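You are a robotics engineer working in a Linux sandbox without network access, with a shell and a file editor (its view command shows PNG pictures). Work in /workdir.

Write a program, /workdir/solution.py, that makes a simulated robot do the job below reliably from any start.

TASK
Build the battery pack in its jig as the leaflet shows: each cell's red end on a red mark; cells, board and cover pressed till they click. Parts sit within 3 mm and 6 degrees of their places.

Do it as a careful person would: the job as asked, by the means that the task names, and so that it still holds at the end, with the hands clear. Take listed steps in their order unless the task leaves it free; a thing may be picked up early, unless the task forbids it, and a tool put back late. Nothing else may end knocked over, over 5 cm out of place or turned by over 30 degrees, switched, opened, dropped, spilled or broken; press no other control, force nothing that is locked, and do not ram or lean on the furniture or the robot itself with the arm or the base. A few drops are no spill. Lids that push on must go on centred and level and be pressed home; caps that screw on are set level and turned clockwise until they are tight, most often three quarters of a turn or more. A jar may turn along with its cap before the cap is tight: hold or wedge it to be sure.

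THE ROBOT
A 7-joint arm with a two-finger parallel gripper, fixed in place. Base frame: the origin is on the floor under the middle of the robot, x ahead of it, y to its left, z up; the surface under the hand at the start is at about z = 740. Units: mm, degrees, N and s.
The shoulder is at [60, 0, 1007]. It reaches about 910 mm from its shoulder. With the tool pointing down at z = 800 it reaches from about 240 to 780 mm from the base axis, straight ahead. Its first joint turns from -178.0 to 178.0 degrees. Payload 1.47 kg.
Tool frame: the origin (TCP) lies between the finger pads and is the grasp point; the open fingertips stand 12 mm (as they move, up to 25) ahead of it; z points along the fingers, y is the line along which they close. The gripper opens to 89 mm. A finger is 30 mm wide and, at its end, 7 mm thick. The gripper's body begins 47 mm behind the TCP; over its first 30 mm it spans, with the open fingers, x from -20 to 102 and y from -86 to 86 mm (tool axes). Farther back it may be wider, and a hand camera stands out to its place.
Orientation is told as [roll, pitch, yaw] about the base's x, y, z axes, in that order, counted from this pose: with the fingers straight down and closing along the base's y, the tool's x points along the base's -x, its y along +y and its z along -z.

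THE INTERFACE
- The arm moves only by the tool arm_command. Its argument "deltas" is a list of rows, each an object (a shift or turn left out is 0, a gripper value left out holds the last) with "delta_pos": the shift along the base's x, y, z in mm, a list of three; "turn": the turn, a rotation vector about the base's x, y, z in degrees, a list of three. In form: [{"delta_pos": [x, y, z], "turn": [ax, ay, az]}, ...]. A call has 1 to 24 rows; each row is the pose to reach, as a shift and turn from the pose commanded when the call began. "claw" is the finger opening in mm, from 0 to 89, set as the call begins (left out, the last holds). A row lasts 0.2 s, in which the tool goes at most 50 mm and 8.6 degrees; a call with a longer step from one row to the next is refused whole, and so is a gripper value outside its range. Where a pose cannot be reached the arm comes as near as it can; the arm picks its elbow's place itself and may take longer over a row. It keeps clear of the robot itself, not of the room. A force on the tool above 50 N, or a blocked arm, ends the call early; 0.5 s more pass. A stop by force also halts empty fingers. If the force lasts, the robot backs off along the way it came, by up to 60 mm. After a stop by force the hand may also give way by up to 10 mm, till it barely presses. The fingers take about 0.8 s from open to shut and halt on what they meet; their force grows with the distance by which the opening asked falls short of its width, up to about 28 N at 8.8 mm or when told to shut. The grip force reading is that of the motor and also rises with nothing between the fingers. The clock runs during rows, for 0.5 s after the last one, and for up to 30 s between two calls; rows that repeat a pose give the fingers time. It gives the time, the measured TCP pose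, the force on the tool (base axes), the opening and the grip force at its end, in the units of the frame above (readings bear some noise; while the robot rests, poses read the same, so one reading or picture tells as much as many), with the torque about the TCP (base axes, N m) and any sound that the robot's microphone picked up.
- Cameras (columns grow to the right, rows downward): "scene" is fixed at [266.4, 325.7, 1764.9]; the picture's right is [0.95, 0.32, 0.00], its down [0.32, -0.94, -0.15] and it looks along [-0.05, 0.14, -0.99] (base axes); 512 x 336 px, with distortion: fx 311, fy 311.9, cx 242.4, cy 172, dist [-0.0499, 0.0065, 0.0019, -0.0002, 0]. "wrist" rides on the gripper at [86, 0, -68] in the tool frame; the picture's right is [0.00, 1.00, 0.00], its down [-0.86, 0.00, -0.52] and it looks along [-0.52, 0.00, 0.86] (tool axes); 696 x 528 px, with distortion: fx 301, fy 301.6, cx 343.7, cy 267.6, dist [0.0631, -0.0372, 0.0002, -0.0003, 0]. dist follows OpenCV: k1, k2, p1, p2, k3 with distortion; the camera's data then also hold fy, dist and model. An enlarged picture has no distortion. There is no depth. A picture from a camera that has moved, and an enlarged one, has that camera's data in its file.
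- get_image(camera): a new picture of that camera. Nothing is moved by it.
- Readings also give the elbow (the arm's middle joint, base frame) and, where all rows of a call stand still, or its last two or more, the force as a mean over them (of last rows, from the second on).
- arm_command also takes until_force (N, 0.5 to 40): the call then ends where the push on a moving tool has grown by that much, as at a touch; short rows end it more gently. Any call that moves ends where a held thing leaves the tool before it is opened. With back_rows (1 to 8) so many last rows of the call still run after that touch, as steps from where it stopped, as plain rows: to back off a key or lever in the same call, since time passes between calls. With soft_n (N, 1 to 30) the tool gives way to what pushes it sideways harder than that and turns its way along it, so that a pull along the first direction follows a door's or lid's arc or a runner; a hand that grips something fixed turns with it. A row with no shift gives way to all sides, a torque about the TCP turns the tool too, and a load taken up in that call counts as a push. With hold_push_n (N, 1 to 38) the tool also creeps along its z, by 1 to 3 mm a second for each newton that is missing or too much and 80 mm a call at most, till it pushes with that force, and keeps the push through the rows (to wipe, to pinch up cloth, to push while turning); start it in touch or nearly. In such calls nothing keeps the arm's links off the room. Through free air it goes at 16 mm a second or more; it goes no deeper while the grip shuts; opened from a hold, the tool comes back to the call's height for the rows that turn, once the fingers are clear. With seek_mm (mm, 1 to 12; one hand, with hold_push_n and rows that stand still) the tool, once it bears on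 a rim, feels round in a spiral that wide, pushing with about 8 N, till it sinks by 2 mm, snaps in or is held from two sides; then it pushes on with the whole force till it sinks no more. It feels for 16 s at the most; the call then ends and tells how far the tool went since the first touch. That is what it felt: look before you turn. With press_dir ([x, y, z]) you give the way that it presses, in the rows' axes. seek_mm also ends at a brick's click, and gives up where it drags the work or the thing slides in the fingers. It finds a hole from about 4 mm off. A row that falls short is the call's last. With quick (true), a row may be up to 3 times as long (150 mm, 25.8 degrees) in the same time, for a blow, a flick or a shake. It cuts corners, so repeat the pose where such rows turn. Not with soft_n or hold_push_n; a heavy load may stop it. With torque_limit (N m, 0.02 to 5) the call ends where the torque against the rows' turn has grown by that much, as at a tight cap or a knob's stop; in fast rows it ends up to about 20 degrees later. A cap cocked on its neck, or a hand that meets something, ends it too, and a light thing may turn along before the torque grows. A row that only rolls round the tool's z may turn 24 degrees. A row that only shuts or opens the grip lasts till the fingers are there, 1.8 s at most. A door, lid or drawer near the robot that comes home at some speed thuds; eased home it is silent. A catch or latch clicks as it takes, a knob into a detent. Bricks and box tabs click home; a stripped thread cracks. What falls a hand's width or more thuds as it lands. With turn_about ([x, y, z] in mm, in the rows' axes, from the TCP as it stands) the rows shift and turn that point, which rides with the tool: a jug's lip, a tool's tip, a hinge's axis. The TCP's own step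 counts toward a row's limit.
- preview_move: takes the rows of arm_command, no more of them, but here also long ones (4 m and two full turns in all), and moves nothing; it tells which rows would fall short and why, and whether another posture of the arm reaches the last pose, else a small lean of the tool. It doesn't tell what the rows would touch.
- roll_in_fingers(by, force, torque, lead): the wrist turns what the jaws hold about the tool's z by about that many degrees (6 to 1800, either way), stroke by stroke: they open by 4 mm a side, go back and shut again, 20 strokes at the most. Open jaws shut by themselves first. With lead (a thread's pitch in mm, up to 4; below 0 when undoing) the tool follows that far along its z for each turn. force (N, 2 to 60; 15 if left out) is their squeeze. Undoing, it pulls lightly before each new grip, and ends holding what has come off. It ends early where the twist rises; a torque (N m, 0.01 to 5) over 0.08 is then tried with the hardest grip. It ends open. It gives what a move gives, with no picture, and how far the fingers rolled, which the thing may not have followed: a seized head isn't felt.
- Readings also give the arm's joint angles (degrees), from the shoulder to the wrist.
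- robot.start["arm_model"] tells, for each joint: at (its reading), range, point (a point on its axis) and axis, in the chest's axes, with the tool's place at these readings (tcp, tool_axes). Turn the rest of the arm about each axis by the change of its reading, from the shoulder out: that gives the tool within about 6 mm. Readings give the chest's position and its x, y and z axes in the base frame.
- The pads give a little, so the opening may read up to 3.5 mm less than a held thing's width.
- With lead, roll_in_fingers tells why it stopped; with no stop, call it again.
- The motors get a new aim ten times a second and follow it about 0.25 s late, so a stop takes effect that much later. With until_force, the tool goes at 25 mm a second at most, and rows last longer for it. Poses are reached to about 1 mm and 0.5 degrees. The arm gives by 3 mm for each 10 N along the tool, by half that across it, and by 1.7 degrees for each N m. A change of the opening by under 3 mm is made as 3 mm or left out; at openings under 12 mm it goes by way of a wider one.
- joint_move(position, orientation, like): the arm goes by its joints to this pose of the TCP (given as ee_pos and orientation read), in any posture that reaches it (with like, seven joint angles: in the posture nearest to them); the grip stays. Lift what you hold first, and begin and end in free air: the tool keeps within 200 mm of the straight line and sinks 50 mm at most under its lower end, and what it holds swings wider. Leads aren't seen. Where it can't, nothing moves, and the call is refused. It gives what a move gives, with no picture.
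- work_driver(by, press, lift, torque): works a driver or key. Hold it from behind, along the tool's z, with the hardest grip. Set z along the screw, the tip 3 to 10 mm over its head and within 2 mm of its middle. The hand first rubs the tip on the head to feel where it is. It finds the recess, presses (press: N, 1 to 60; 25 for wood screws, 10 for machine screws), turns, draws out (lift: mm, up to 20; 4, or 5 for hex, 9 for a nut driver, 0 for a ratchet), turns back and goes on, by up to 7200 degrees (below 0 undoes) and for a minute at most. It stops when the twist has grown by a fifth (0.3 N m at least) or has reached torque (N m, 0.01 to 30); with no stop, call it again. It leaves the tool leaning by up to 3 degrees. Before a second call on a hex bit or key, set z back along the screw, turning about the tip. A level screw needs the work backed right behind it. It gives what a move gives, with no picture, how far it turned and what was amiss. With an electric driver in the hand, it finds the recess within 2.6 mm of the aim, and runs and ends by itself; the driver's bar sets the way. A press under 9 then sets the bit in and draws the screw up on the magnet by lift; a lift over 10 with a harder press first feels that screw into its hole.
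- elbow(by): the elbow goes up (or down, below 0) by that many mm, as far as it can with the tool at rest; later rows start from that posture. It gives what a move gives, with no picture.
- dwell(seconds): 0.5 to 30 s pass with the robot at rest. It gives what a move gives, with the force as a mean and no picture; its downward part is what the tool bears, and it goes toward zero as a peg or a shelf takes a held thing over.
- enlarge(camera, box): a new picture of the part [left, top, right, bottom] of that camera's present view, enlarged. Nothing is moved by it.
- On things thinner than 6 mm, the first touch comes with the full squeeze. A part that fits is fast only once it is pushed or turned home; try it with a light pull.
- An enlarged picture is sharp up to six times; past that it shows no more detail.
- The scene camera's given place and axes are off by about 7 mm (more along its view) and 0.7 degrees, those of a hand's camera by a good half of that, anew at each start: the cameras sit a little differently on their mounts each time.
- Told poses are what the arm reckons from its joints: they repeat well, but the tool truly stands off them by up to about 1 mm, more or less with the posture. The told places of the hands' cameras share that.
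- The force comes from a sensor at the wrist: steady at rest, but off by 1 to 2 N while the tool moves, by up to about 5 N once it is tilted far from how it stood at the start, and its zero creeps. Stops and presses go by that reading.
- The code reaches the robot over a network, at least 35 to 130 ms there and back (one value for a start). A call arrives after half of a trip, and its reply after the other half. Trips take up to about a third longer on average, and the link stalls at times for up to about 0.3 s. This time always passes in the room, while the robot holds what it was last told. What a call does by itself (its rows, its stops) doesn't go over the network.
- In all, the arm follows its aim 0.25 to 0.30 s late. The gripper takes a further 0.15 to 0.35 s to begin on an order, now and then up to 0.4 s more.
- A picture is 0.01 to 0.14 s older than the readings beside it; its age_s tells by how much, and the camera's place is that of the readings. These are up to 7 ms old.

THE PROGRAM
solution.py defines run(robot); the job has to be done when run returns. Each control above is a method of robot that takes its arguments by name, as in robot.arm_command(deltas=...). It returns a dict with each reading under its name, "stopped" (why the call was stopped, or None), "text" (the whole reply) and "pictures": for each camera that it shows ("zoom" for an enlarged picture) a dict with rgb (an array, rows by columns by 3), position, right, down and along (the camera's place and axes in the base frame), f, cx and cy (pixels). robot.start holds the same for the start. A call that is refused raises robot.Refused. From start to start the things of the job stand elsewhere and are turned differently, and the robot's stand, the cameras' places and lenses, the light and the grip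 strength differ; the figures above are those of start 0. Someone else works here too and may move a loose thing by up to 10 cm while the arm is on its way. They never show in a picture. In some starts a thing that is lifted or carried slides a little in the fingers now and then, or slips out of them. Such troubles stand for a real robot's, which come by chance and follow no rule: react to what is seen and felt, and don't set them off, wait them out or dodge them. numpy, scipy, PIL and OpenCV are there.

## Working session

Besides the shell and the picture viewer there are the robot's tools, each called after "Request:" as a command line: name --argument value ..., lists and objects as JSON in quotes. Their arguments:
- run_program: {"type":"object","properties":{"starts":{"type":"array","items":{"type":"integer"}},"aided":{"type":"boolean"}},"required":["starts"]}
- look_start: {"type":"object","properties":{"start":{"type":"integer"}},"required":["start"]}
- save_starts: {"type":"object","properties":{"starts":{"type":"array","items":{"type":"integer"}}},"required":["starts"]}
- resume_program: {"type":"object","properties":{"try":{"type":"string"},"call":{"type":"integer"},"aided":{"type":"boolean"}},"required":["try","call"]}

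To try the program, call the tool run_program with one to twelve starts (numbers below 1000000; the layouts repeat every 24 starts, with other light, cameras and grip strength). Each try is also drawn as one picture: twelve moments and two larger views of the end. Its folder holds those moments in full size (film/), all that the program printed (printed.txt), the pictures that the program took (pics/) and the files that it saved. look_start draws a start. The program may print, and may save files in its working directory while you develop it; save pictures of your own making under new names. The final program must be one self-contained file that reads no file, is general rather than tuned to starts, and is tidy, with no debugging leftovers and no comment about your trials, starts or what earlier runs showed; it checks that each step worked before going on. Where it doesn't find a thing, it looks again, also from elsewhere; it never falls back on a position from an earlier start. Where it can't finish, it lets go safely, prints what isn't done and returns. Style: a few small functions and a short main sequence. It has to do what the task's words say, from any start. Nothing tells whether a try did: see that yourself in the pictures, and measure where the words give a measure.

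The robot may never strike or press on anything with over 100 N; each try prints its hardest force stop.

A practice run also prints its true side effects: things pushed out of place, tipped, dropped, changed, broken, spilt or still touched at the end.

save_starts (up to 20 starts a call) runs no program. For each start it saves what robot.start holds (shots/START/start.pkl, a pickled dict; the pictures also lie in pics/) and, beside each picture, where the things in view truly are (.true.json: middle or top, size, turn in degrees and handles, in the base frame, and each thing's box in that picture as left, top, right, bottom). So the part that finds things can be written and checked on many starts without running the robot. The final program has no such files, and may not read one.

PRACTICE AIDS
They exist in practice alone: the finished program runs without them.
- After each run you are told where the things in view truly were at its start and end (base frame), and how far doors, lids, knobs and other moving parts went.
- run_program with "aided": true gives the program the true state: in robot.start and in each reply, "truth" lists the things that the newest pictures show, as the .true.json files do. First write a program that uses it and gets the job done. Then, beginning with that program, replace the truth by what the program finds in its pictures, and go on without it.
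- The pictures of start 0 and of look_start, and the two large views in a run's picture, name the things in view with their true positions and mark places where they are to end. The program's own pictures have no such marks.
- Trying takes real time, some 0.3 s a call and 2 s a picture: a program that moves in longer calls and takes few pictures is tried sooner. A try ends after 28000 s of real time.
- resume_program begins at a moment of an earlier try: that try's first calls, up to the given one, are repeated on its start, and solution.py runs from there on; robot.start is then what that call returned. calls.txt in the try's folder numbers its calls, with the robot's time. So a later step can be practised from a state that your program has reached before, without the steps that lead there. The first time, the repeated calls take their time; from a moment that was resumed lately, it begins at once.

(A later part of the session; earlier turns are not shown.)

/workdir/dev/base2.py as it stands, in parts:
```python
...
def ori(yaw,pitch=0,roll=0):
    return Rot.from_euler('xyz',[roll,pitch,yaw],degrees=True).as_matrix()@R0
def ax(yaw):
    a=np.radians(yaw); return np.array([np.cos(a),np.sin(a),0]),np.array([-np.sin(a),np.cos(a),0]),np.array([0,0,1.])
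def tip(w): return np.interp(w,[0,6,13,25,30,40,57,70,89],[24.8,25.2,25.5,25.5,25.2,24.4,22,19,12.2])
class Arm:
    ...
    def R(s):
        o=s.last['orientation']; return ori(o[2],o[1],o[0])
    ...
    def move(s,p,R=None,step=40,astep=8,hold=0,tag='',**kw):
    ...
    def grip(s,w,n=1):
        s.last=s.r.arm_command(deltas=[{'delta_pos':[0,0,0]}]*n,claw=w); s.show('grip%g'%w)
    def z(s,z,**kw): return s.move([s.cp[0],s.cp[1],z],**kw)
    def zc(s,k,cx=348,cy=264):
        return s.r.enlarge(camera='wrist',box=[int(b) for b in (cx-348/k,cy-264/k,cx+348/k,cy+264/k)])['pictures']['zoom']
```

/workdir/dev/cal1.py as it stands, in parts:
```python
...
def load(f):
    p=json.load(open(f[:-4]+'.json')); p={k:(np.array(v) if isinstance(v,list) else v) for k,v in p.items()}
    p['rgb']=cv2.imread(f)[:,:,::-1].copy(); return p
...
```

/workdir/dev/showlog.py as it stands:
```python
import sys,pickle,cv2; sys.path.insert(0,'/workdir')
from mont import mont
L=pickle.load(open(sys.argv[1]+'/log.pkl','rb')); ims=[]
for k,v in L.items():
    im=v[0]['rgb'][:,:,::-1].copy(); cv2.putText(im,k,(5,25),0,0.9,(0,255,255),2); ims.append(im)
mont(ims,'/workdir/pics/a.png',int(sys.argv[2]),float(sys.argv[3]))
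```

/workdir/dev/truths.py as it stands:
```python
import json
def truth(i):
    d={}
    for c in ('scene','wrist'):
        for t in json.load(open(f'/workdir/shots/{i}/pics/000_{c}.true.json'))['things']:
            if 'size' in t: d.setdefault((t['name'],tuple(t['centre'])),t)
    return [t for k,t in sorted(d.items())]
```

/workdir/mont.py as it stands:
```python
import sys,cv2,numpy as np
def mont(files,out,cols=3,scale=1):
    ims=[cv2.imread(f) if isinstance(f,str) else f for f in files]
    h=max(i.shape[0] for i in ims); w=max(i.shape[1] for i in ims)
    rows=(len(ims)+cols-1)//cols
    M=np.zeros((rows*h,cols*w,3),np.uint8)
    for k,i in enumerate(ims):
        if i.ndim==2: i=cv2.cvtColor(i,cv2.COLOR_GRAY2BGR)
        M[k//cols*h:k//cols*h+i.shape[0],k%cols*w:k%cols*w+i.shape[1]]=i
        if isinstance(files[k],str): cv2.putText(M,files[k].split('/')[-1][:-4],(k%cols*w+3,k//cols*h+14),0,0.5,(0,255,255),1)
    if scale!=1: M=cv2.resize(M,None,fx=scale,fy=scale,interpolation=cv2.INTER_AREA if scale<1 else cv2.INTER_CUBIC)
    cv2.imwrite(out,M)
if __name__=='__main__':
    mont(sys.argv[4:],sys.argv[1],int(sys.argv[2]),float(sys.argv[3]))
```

View /workdir/pics/a.png

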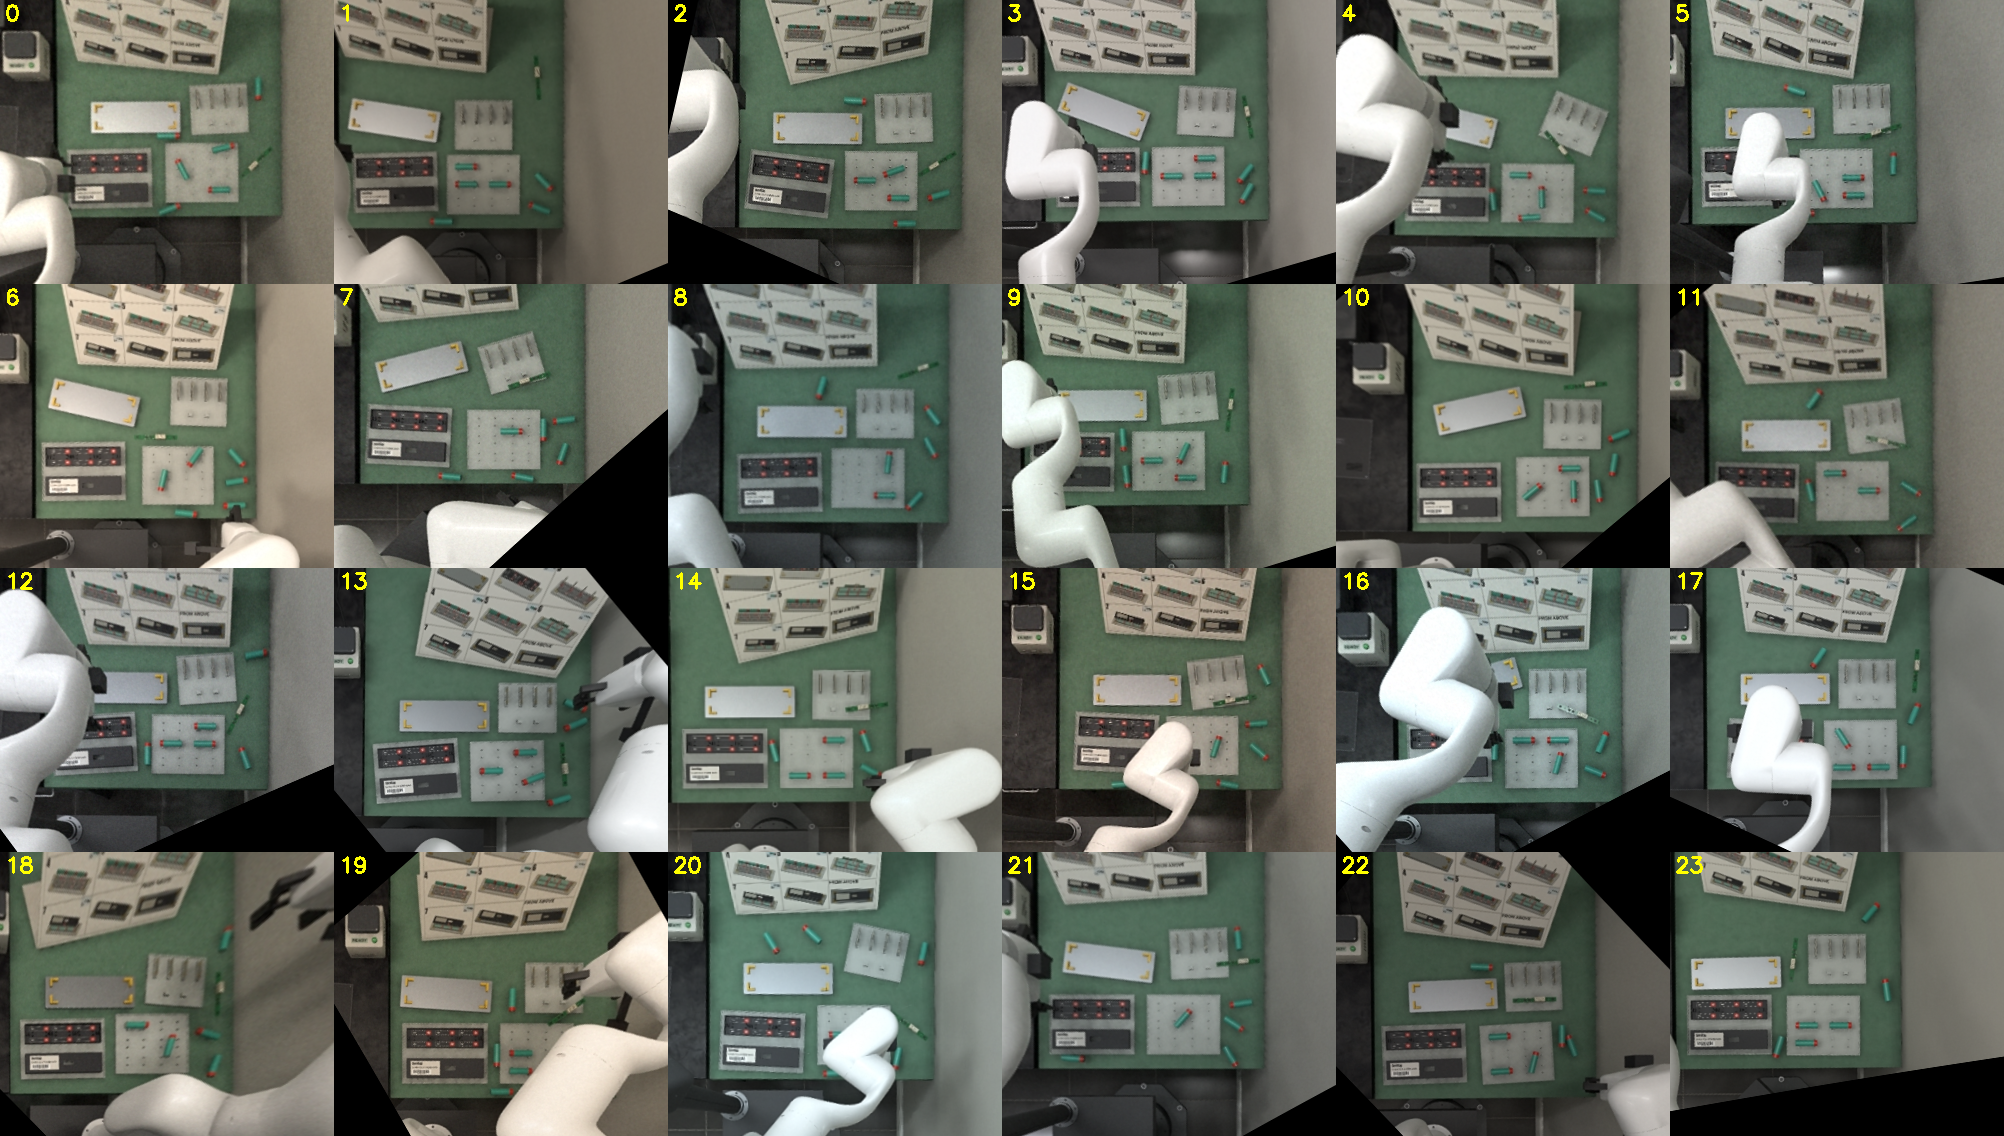

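```bash
cd /workdir; python3 -c "
import pickle,numpy as np
np.set_printoptions(precision=1,suppress=True,linewidth=200)
import sys; sys.path.insert(0,'dev')
from truths import truth
for i in range(24):
    s=pickle.load(open(f'shots/{i}/start.pkl','rb'))
    T=truth(i)
    g=lambda n:[(t['centre'][:2],t['yaw']) for t in T if t['name']==n]
    print(i,s['ee_pos'],s['orientation'],np.round(s['joint angles']).astype(int),s['chest position'][2],'shell',g('battery shell'),'jig',g('battery jig'), np.round(s['pictures']['scene']['position']))
print(s['arm_model'])
print([k for k in s])
"; sed -n 1,60p solution.py | tail -22; ls runs/011_start0 runs/011_start0/pics | head -80
```

```text
0 [-13.9, 374.7, 1011.6] [0.0, -0.1, 0.1] [101 -18   0 128   0  70 -79] 1007.0 shell [([30.0, 459.0], 1.0)] jig [([110.0, 595.0], 0.0)] [ 266.  326. 1765.]
1 [411.2, 170.7, 1019.7] [-0.1, 0.0, -0.1] [  73  -23  -40  125  -15   74 -140] 1006.9 shell [([430.0, 107.0], -88.0)] jig [([568.0, 107.0], -99.0)] [ 258. -217. 1773.]
2 [6.2, 472.9, 1019.4] [0.0, 0.1, 0.0] [ 96   0   0 109   0  72 -84] 1006.9 shell [([82.0, 424.0], -7.0)] jig [([160.0, 545.0], 0.0)] [ 261.  204. 1725.]
3 [32.4, 368.7, 1087.6] [0.0, 0.0, 0.0] [ 95 -21   0 118   0  83 -86] 1007.1 shell [([-15.0, 474.0], 0.0)] jig [([5.0, 625.0], 159.0)] [ 295.  116. 2040.]
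4 [146.4, 452.4, 1065.5] [0.0, 0.0, 0.0] [  78   -4    1  105    0   79 -101] 1007.0 shell [([35.0, 424.0], 0.0)] jig [([46.0, 586.0], -14.0)] [ 410.  230. 1756.]
5 [60.3, 352.6, 988.4] [0.0, 0.0, 0.0] [ 90 -24   0 136   0  67 -90] 1007.0 shell [([-71.0, 483.0], 1.0)] jig [([10.0, 595.0], 0.0)] [ 177.   19. 2041.]
6 [348.7, 196.3, 1009.3] [-0.1, 0.0, 0.2] [  56  -26  -18  134   -8   72 -138] 1007.1 shell [([-30.0, 436.0], 1.0)] jig [([3.0, 598.0], 167.0)] [ 177.  265. 1721.]
7 [395.4, -32.5, 1088.1] [0.0, 0.0, 0.0] [-78 -48  45 120  32  97 140] 1007.1 shell [([325.0, 432.0], -48.0)] jig [([465.0, 518.0], 149.0)] [ 447.   -0. 1696.]
8 [-32.5, 521.2, 1046.3] [0.0, 0.1, -0.1] [ 99  10   1  92   0  78 -80] 1007.1 shell [([43.0, 408.0], 2.0)] jig [([110.0, 545.0], 0.0)] [ 330.  186. 1801.]
9 [-54.7, 470.1, 979.1] [0.0, 0.0, 0.0] [104   2   0 112   0  65 -76] 1007.1 shell [([-81.0, 473.0], -1.0)] jig [([10.0, 595.0], 0.0)] [ 254.  136. 2070.]
10 [92.5, -396.6, 1073.8] [0.0, 0.0, 0.0] [-84 -16  -1 116   0  80  95] 1006.9 shell [([359.0, -66.0], -89.0)] jig [([556.0, -129.0], -78.0)] [ 193. -470. 1722.]
11 [445.1, 127.5, 1027.8] [0.0, -0.1, 0.1] [  93  -34  -59  120  -30   81 -136] 1007.0 shell [([372.0, 29.0], -92.0)] jig [([495.0, -60.0], -90.0)] [ 225. -369. 1738.]
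12 [75.7, 431.6, 1025.3] [0.0, 0.0, 0.0] [ 87  -9   0 117   0  72 -92] 1007.0 shell [([-27.0, 473.0], 4.0)] jig [([60.0, 595.0], 0.0)] [ 348.  127. 1741.]
13 [446.9, -292.4, 1007.7] [0.0, 0.0, 0.1] [-35   2  -2 108   0  70 143] 1006.8 shell [([378.0, 73.0], -85.0)] jig [([495.0, -10.0], -90.0)] [ 211.  167. 1692.]
14 [298.1, -289.8, 1083.5] [-0.1, 0.0, 0.0] [-50 -20  -1 118   0  82 130] 1006.9 shell [([424.0, 115.0], -90.0)] jig [([545.0, 40.0], -90.0)] [ 276.  -72. 1765.]
15 [231.8, 328.6, 1004.1] [0.1, -0.1, 0.0] [  62  -20    0  131    0   69 -118] 1007.0 shell [([49.0, 482.0], -3.0)] jig [([110.0, 595.0], 0.0)] [ 251.  149. 2110.]
16 [227.3, 411.9, 1003.5] [0.0, 0.0, 0.1] [  65   -6    2  118    0   68 -112] 1007.0 shell [([30.0, 442.0], 1.0)] jig [([113.0, 601.0], -165.0)] [ 385.  168. 1654.]
17 [82.3, 419.5, 1028.5] [0.0, 0.0, 0.0] [ 86 -11   1 119   0  72 -93] 1007.0 shell [([16.0, 460.0], -3.0)] jig [([60.0, 595.0], 0.0)] [ 127.  325. 1786.]
18 [482.3, -228.8, 1006.8] [0.0, 0.0, 0.0] [-27   1  -1 110   0  70 152] 1007.0 shell [([374.0, 121.0], -89.0)] jig [([495.0, 40.0], -90.0)] [  46.  364. 1519.]
19 [406.7, -298.6, 1065.3] [0.0, 0.0, 0.0] [-33  -4  -8 106  -1  79 140] 1007.1 shell [([374.0, -35.0], -90.0)] jig [([502.0, -38.0], -94.0)] [ 182.   44. 1738.]
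20 [279.7, 296.7, 979.4] [0.1, 0.0, -0.2] [  54  -20    0  135    0   65 -126] 1007.1 shell [([-16.0, 404.0], -2.0)] jig [([60.0, 545.0], 0.0)] [ 198.  119. 2105.]
21 [-5.0, 468.4, 1055.2] [0.0, 0.0, -0.1] [ 97  -1   0 104   0  77 -82] 1007.0 shell [([-15.0, 474.0], 0.0)] jig [([37.0, 612.0], -7.0)] [ 317.  284. 1710.]
22 [248.7, -390.2, 1063.2] [-0.1, 0.0, 0.0] [-64  -9   0 111   0  78 116] 1007.1 shell [([377.0, 27.0], -88.0)] jig [([508.0, -62.0], 92.0)] [ 279.  -74. 1735.]
23 [128.1, 476.7, 1034.5] [-0.1, 0.0, 0.0] [ 81   0   1 105   0  74 -98] 1007.0 shell [([254.0, 417.0], -45.0)] jig [([346.0, 477.0], -44.0)] [ 306.  190. 1812.]
{'at': [80.87, 0.5, 0.99, 105.21, -0.01, 74.39, -98.08], 'range': [[-175.0, 175.0], [-116.0, 118.0], [-175.0, 175.0], [-3.0, 181.0], [-175.0, 175.0], [-95.0, 178.0], [-175.0, 175.0]], 'point': [[60.0, 0.0, 0.0], [60.0, 0.0, 0.0], [60.4, 2.5, 293.0], [67.8, 54.5, 292.5], [117.5, 401.6, 274.4], [117.5, 401.6, 274.4], [128.3, 476.7, 177.2]], 'axis': [[0.0, 0.0, 1.0], [-0.9873, 0.1588, 0.0], [0.0014, 0.0086, 1.0], [-0.9899, 0.1417, 0.0002], [0.1364, 0.9529, -0.2708], [-0.9899, 0.1416, -0.0001], [-0.0001, -0.0017, -1.0]], 'slides': [False, False, False, False, False, False, False], 'tcp': [128.3, 476.5, 27.4], 'tool_axes': [[-1.0, 0.0012, 0.0001], [0.0012, 1.0, -0.0017], [-0.0001, -0.0017, -1.0]]}
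['stopped', 'text', 't', 'ee_pos', 'orientation', 'force', 'moment', 'gripper_width', 'grip_force', 'joint angles', 'elbow', 'chest position', 'chest axes', 'pictures', 'arm_model']
                s.cp=s.cp+0.3*(s.p-s.cp); s.cR=Rot.from_rotvec(0.3*Rot.from_matrix(s.R@s.cR.T).as_rotvec()).as_matrix()@s.cR
            if m==n: return r
    def grip(s,w,n=1):
        s.last=s.r.arm_command(deltas=[{'delta_pos':[0,0,0]}]*n,claw=w); s.show('grip%g'%w)
    def z(s,z,**kw): return s.move([s.cp[0],s.cp[1],z],**kw)
    def zc(s,k,cx=348,cy=264):
        return s.r.enlarge(camera='wrist',box=[int(b) for b in (cx-348/k,cy-264/k,cx+348/k,cy+264/k)])['pictures']['zoom']
def run(robot):
    a=Arm(robot); log={}
    def shot(tag,k=1.6,cy=290):
        log[tag]=(a.zc(k,344,cy),{k:v for k,v in a.last.items() if k!='pictures'})
    def tcp(P,R,w): return np.array(P)-R[:,2]*tip(w)
    J=np.array([108.4,594.9,752]); X,Y,Z=ax(0.15); RJ=ori(0.15)
    def press(forces):
        a.z(a.cp[2]-40,until_force=3,step=3,tag='touch')
        for f in forces:
            r=a.move(a.cp,hold=6,hold_push_n=f,tag='press%d'%f)
            if 'heard' in r: print(r['text']); break
    def place(flip,bx,by):
        a.move(J+Z*80,ori(flip/2))
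        R=ori(.15+flip); p=tcp(J+X*bx+Y*by+Z*(11.6-4),R,18)
        a.move([p[0],p[1],830],R); a.move(p+Z*24); shot('cell_hover%d'%bx)
runs/011_start0:
calls.txt
film
film.png
log.pkl
pics
printed.txt
solution.py

runs/011_start0/pics:
171_zoom.json
171_zoom.png
177_zoom.json
177_zoom.png
186_zoom.json
186_zoom.png
207_zoom.json
207_zoom.png
212_zoom.json
212_zoom.png
221_zoom.json
221_zoom.png
243_zoom.json
243_zoom.png
251_zoom.json
251_zoom.png
259_zoom.json
259_zoom.png
277_zoom.json
277_zoom.png
283_zoom.json
283_zoom.png
288_zoom.json
288_zoom.png
290_zoom.json
290_zoom.png
293_zoom.json
293_zoom.png
300_zoom.json
300_zoom.png
307_zoom.json
307_zoom.png
310_zoom.json
310_zoom.png
314_zoom.json
314_zoom.png
328_zoom.json
328_zoom.png
330_zoom.json
330_zoom.png
```

```bash
cd /workdir; cat dev/base2.py > solution.py; cat >> solution.py <<'EOF'
def run(robot):
    a=Arm(robot); log={}
    def shot(tag,k=1.6,cy=290):
        log[tag]=(a.zc(k,344,cy),{k:v for k,v in a.last.items() if k!='pictures'})
    def tcp(P,R,w): return np.array(P)-R[:,2]*tip(w)
    J=np.array([108.4,594.9,752]); X,Y,Z=ax(0.15); RJ=ori(0.15)
    def press(forces):
        a.z(a.cp[2]-40,until_force=3,step=3,tag='touch')
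        for f in forces:
            r=a.move(a.cp,hold=6,hold_push_n=f,tag='press%d'%f)
            if 'heard' in r: print(r['text']); break
    def pick(P,R,w=28,w2=18):
        p=tcp(np.array(P),R,w2)
        a.move(p-R[:,2]*50,R,claw=w); 
        a.move(p,until_force=4,step=10,tag='down'); a.grip(0); a.z(840,step=15)
    a.z(860); a.move([200,500,860],ori(0))
    r=robot.preview_move(deltas=[{'delta_pos':[100,0,0]},{'delta_pos':[200,0,0],'turn':[0,0,40]},{'delta_pos':[200,0,0],'turn':[0,0,70]}]); print({k:v for k,v in r.items() if k!='text'})
    r=robot.preview_move(deltas=[{'delta_pos':[100,0,0]}]); print({k:v for k,v in r.items() if k!='text'})
    r=robot.preview_move(deltas=[{'delta_pos':[300,300,0]}]); print({k:v for k,v in r.items() if k!='text'})
    Xb=ax(-136)[0]
    a.move([400,459,860],ori(0))
    pick(np.array([466.8,458.1,743])+Xb*14,ori(44-5),30,13)
    a.move([300,500,860],ori(-60)); a.move(J+Z*100,ori(-179.85))
    p=tcp(J+X*14+Z*23,a.cR,13); a.move(p+Z*14); shot('board_hover',1)
    a.move(p-Z*3,until_force=4,step=2,tag='seat board'); a.grip(24); a.z(825); a.grip(0); press((8,12,16,20,26,32)); a.z(850); a.grip(70); shot('board_in',1)
    a.move([100,500,860],ori(-90))
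    pick([30.0,370.3,748],ori(1),72,57); shot('cover_held',1)
    a.move(J+Z*90,RJ); p=tcp(J+Z*(11+4),RJ,57); a.move(p+Z*26); shot('cover_hover',1)
    a.move(p-Z*3,until_force=4,step=2,tag='seat cover'); shot('cover_seat',1); a.grip(70); a.z(830); shot('cover_laid',1)
    a.grip(0); a.move(J+Z*70-X*20); press((8,12,16,20,26,32,38)); a.z(850); a.grip(80); shot('cover_in',1)
    a.move(J+Z*100,ori(-90,-15)); shot('side',1.5)
    pickle.dump(log,open('log.pkl','wb'))
EOF
```

```text
(no output)
```

Request:
resume_program --try "runs/010_start0" --call 136

```text
start 0: the program crashed; ended at 240 s after 14 calls; force stops 0; side effects: bp board is still touched; picture: runs/012_start0/film.png
truly, at the start (base frame, mm): battery jig middle [110.0, 595.0, 749.0], turned 0.0 degrees; battery shell middle [30.0, 459.0, 756.0], turned 1.0 degrees; contact plate middle [293.0, 648.0, 753.0], turned 2.0 degrees; protection board middle [468.0, 459.0, 746.0], turned -136.0 degrees; battery cover middle [32.0, 371.0, 751.0], turned 1.0 degrees; lithium cell middle [206.0, 539.0, 749.0], turned 1.0 degrees; lithium cell middle [355.0, 378.0, 753.0], turned 180.0 degrees; lithium cell middle [208.0, 322.0, 749.0], turned 20.0 degrees; lithium cell middle [368.0, 502.0, 753.0], turned 14.0 degrees; lithium cell middle [247.0, 439.0, 753.0], turned 117.0 degrees; lithium cell middle [474.0, 676.0, 749.0], turned -91.0 degrees; shell tray middle [31.0, 415.0, 743.0], turned 1.0 degrees; cell tray middle [305.0, 430.0, 747.0], turned 0.0 degrees
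truly, at the end (base frame, mm): battery jig middle [110.0, 595.0, 749.0], turned 0.0 degrees; battery shell middle [110.0, 595.0, 764.0], turned 0.0 degrees; contact plate middle [7.0, 595.0, 763.0], turned 0.0 degrees; contact plate middle [145.0, 595.0, 763.0], turned 0.0 degrees; contact plate middle [214.0, 595.0, 763.0], turned 0.0 degrees; protection board middle [109.0, 595.0, 793.0], turned 0.0 degrees; battery cover middle [32.0, 371.0, 751.0], turned 1.0 degrees; lithium cell middle [206.0, 539.0, 749.0], turned 1.0 degrees; lithium cell middle [110.0, 612.0, 764.0], turned 0.0 degrees; lithium cell middle [41.0, 612.0, 764.0], turned 0.0 degrees; lithium cell middle [368.0, 501.0, 753.0], turned 13.0 degrees; lithium cell middle [179.0, 612.0, 764.0], turned 0.0 degrees; lithium cell middle [474.0, 676.0, 749.0], turned -91.0 degrees; shell tray middle [31.0, 415.0, 743.0], turned 1.0 degrees; battery leaflet middle [157.0, 839.0, 873.0], turned -6.0 degrees; plate tray middle [358.0, 618.0, 746.0], turned 2.0 degrees
     218.5 [108.6, 594.6, 858.9] [0.0, 0.0, -89.9] F [0.5, 0.4, -0.2] M [-0.07, 0.08, 0.0] w 40.0 0.1 []
     221.7 [200.1, 500.1, 860.4] [0.0, -0.2, -0.2] F [0.3, 0.4, 0.2] M [-0.07, 0.04, 0.01] w 40.0 0.1 []
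{'stopped': None, 'every row is in reach': '', 'pictures': {}}
{'stopped': None, 'every row is in reach': '', 'pictures': {}}
{'stopped': None, 'would fall short': 'row 1 (row 1: the arm is stretched; short by 206.0 mm and 0.0 degrees; no clear posture reaches the last pose from here)', 'pictures': {}}
     224.0 [400.5, 459.0, 859.9] [0.1, -0.1, -0.2] F [0.2, 0.2, 0.0] M [-0.04, 0.03, 0.0] w 40.0 0.0 []
     226.4 [456.2, 448.7, 819.2] [-0.2, 0.1, 38.7] F [0.1, 0.5, 0.3] M [-0.09, 0.02, 0.0] w 30.0 0.0 []
    down 229.2 [456.7, 448.8, 768.9] [-0.1, 0.1, 38.7] F [0.3, 0.0, 0.1] M [-0.02, 0.04, 0.0] w 30.0 0.1 []
    grip0 230.6 [456.7, 448.8, 768.9] [-0.1, 0.1, 39.2] F [0.2, 0.2, 0.2] M [-0.04, 0.02, -0.01] w 11.8 27.9 []
     232.2 [456.7, 448.7, 840.3] [-0.1, 0.2, 39.2] F [0.3, 0.1, -0.4] M [-0.03, 0.02, 0.0] w 11.8 28.0 []
     235.4 [300.3, 499.8, 860.2] [0.2, 0.0, -60.3] F [0.6, 0.3, -0.4] M [-0.06, 0.08, -0.01] w 11.8 28.1 []
     239.0 [108.5, 594.8, 851.6] [0.1, -0.1, -179.7] F [0.8, 0.1, -0.1] M [-0.04, 0.11, 0.0] w 11.8 28.2 []
     239.9 [122.2, 594.7, 814.9] [0.0, -0.1, -179.5] F [0.3, 0.2, -0.2] M [-0.04, 0.05, 0.0] w 11.8 27.9 []
Traceback (most recent call last):
  File "solution.py", line 69, in run
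    p=tcp(J+X*14+Z*23,a.cR,13); a.move(p+Z*14); shot('board_hover',1)
                                                ~~~~^^^^^^^^^^^^^^^^^
  File "solution.py", line 49, in shot
    log[tag]=(a.zc(k,344,cy),{k:v for k,v in a.last.items() if k!='pictures'})
              ~~~~^^^^^^^^^^
  File "solution.py", line 45, in zc
    return s.r.enlarge(camera='wrist',box=[int(b) for b in (cx-348/k,cy-264/k,cx+348/k,cy+264/k)])['pictures']['zoom']
           ~~~~~~~~~~~^^^^^^^^^^^^^^^^^^^^^^^^^^^^^^^^^^^^^^^^^^^^^^^^^^^^^^^^^^^^^^^^^^^^^^^^^^^^
Refused: -4 is not a number from 0 to 696
```

```bash
cd /workdir; sed -i 's/log\[tag\]=(a.zc(k,344,cy)/log[tag]=(a.zc(k,348,264)/' solution.py
```

```text
(no output)
```

Request:
resume_program --try "runs/010_start0" --call 136

```text
start 0: the program ran to its end; ended at 292 s after 49 calls; force stops 0; side effects: none; picture: runs/013_start0/film.png
truly, at the start (base frame, mm): battery jig middle [110.0, 595.0, 749.0], turned 0.0 degrees; battery shell middle [30.0, 459.0, 756.0], turned 1.0 degrees; contact plate middle [293.0, 648.0, 753.0], turned 2.0 degrees; protection board middle [468.0, 459.0, 746.0], turned -136.0 degrees; battery cover middle [32.0, 371.0, 751.0], turned 1.0 degrees; lithium cell middle [206.0, 539.0, 749.0], turned 1.0 degrees; lithium cell middle [355.0, 378.0, 753.0], turned 180.0 degrees; lithium cell middle [208.0, 322.0, 749.0], turned 20.0 degrees; lithium cell middle [368.0, 502.0, 753.0], turned 14.0 degrees; lithium cell middle [247.0, 439.0, 753.0], turned 117.0 degrees; lithium cell middle [474.0, 676.0, 749.0], turned -91.0 degrees; shell tray middle [31.0, 415.0, 743.0], turned 1.0 degrees; cell tray middle [305.0, 430.0, 747.0], turned 0.0 degrees
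truly, at the end (base frame, mm): battery jig middle [110.0, 595.0, 749.0], turned 0.0 degrees; battery shell middle [110.0, 595.0, 764.0], turned 0.0 degrees; protection board middle [110.0, 595.0, 779.0], turned 0.0 degrees; battery cover middle [110.0, 595.0, 771.0], turned 0.0 degrees; lithium cell middle [206.0, 539.0, 749.0], turned 1.0 degrees; lithium cell middle [368.0, 501.0, 753.0], turned 13.0 degrees; lithium cell middle [474.0, 676.0, 749.0], turned -91.0 degrees; shell tray middle [31.0, 415.0, 743.0], turned 1.0 degrees; battery leaflet middle [157.0, 839.0, 873.0], turned -6.0 degrees; plate tray middle [358.0, 618.0, 746.0], turned 2.0 degrees; cell tray middle [305.0, 430.0, 747.0], turned 0.0 degrees; label printer middle [-188.0, 755.0, 802.0], turned 0.0 degrees
03, 0.01] w 73.3 0.0 []
    down 263.2 [30.6, 370.7, 770.1] [0.2, 0.1, 0.8] F [0.2, 0.1, 0.0] M [-0.02, 0.03, 0.0] w 73.3 0.0 []
    grip0 265.3 [30.7, 370.6, 770.4] [0.3, 0.1, 0.8] F [0.2, 0.1, -0.1] M [-0.02, 0.03, 0.01] w 57.4 27.7 []
     266.9 [30.3, 370.4, 840.1] [0.3, 0.1, 0.8] F [0.4, 0.0, -0.6] M [-0.01, 0.06, -0.01] w 57.4 27.4 []
     268.7 [108.3, 594.8, 841.4] [-0.1, 0.2, -0.1] F [-0.3, -0.1, -0.4] M [0.0, -0.05, 0.01] w 57.4 27.2 []
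     269.7 [108.7, 594.7, 814.4] [0.0, 0.1, -0.1] F [0.4, 0.2, -0.4] M [-0.04, 0.06, 0.0] w 57.4 27.6 []
    seat cover 273.5 [108.4, 595.5, 790.6] [0.2, 0.2, -0.1] F [0.4, 0.4, 0.3] M [-0.02, 0.04, 0.0] w 57.4 28.0 ['stopped in row 15:the force on the tool changed by as much']
    grip70 274.7 [108.3, 595.6, 790.6] [-0.2, 0.0, -0.1] F [0.3, 0.1, 0.1] M [-0.02, 0.05, 0.01] w 69.6 0.1 []
     275.6 [108.2, 594.2, 829.0] [-0.3, 0.0, 0.0] F [0.6, 0.2, -0.1] M [-0.05, 0.08, 0.0] w 69.6 0.1 []
    grip0 277.2 [108.5, 594.8, 830.2] [-0.2, 0.0, -0.1] F [0.4, 0.3, 0.0] M [-0.05, 0.05, 0.0] w 0.0 16.8 []
     278.0 [89.8, 594.9, 821.9] [-0.2, -0.1, -0.2] F [0.2, 0.2, 0.0] M [-0.05, 0.01, 0.01] w 0.0 17.1 []
    touch 280.3 [88.8, 595.2, 803.5] [-0.2, 0.0, -0.1] F [0.4, 0.3, 0.2] M [-0.04, 0.05, 0.0] w 0.0 22.1 ['stopped in row 9:the force on the tool changed by as much']
    press8 282.3 [88.8, 595.6, 803.2] [0.0, 0.0, -0.1] F [0.2, -2.6, 7.7] M [-0.11, 0.08, -0.03] w 0.0 21.9 []
    press12 284.3 [88.7, 595.7, 803.0] [0.1, 0.0, -0.1] F [0.8, -4.6, 12.0] M [-0.18, 0.06, 0.01] w 0.0 22.2 []
    press16 286.3 [88.8, 595.5, 802.2] [-0.2, 0.0, -0.1] F [-0.1, -8.8, 15.6] M [-0.24, 0.02, 0.02] w 0.0 22.0 ['heard:snap']
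t: 286.3
ee_pos: [88.8, 595.5, 802.2]
orientation: [-0.2, 0.0, -0.1]
force: [-0.1, -8.8, 15.6]
mean force: [-0.01, -7.68, 15.32]
moment: [-0.24, 0.02, 0.02]
gripper_width: 0.0
grip_force: 22.0
joint angles: [92.2, 35.5, -6.0, 95.7, 4.6, 49.2, -95.6]
elbow: [57.0, 212.9, 1215.0]
joints allow a turn about the tool's z of: [120.0, -110.0]
chest position: [-0.1, -0.7, 1007.0]
chest axes: [[1.0, 0.0, 0.0001], [0.0, 1.0, 0.0005], [-0.0001, -0.0005, 1.0]]
heard: snap
stops so far: 3, the hardest at 51 N
     287.3 [88.3, 595.5, 840.4] [-0.1, 0.0, -0.1] F [0.4, 0.2, 0.0] M [-0.03, 0.05, 0.0] w 0.0 17.2 []
    grip80 288.9 [88.2, 595.5, 840.2] [-0.2, 0.0, -0.1] F [0.2, 0.2, -0.1] M [-0.04, 0.02, 0.0] w 79.5 0.2 []
     292.0 [108.5, 594.5, 851.3] [-0.2, -15.1, -89.7] F [0.2, 0.1, -0.2] M [-0.04, 0.02, -0.01] w 79.5 0.0 []
```

```bash
cd /workdir; python3 dev/showlog.py runs/013_start0 3 0.9; sed -n 14,32p runs/013_start0/printed.txt | cut -c1-200; tail -5 runs/013_start0/calls.txt | cut -c1-200
```

```text
    seat board 242.4 [122.7, 595.4, 802.4] [0.1, -0.2, -179.7] F [0.4, -0.2, 0.8] M [-0.01, 0.04, 0.0] w 11.8 27.9 ['stopped in row 9:the force on the tool changed by as much']
    grip24 243.8 [122.3, 595.4, 802.2] [0.1, -0.2, -179.7] F [0.4, 0.0, 0.3] M [-0.01, 0.06, -0.01] w 24.1 0.1 []
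     244.6 [121.8, 594.7, 824.4] [0.1, -0.2, -179.7] F [0.2, 0.2, 0.2] M [-0.05, 0.04, 0.01] w 24.1 0.0 []
    grip0 246.0 [121.8, 594.9, 824.7] [0.1, -0.2, -179.7] F [0.3, 0.1, 0.4] M [-0.04, 0.05, 0.01] w 0.0 22.6 []
    touch 248.0 [122.6, 595.2, 810.5] [0.1, -0.2, -179.7] F [0.3, 0.3, 1.1] M [-0.06, 0.03, 0.0] w 0.0 21.6 ['stopped in row 7:the force on the tool changed by as much']
    press8 250.0 [122.6, 596.1, 810.3] [-0.1, -0.2, -179.7] F [0.1, -2.1, 8.0] M [-0.18, 0.1, -0.03] w 0.0 21.8 []
    press12 252.0 [122.9, 595.7, 809.2] [-0.1, -0.1, -179.7] F [0.2, -5.2, 12.0] M [-0.21, 0.04, 0.02] w 0.0 22.1 ['heard:snap']
t: 252.0
ee_pos: [122.9, 595.7, 809.2]
orientation: [-0.1, -0.1, -179.7]
force: [0.2, -5.2, 12.0]
mean force: [0.24, -4.26, 11.24]
moment: [-0.21, 0.04, 0.02]
gripper_width: 0.0
grip_force: 22.1
joint angles: [104.2, 37.8, -24.7, 94.5, 19.2, 51.9, 71.8]
elbow: [28.0, 216.0, 1208.8]
joints allow a turn about the tool's z of: [50.0, -290.0]
chest position: [-0.1, -0.5, 1007.0]
181 287.3 s arm_command
182 288.9 s arm_command
183 288.9 s enlarge
184 292.0 s arm_command
185 292.0 s enlarge
```

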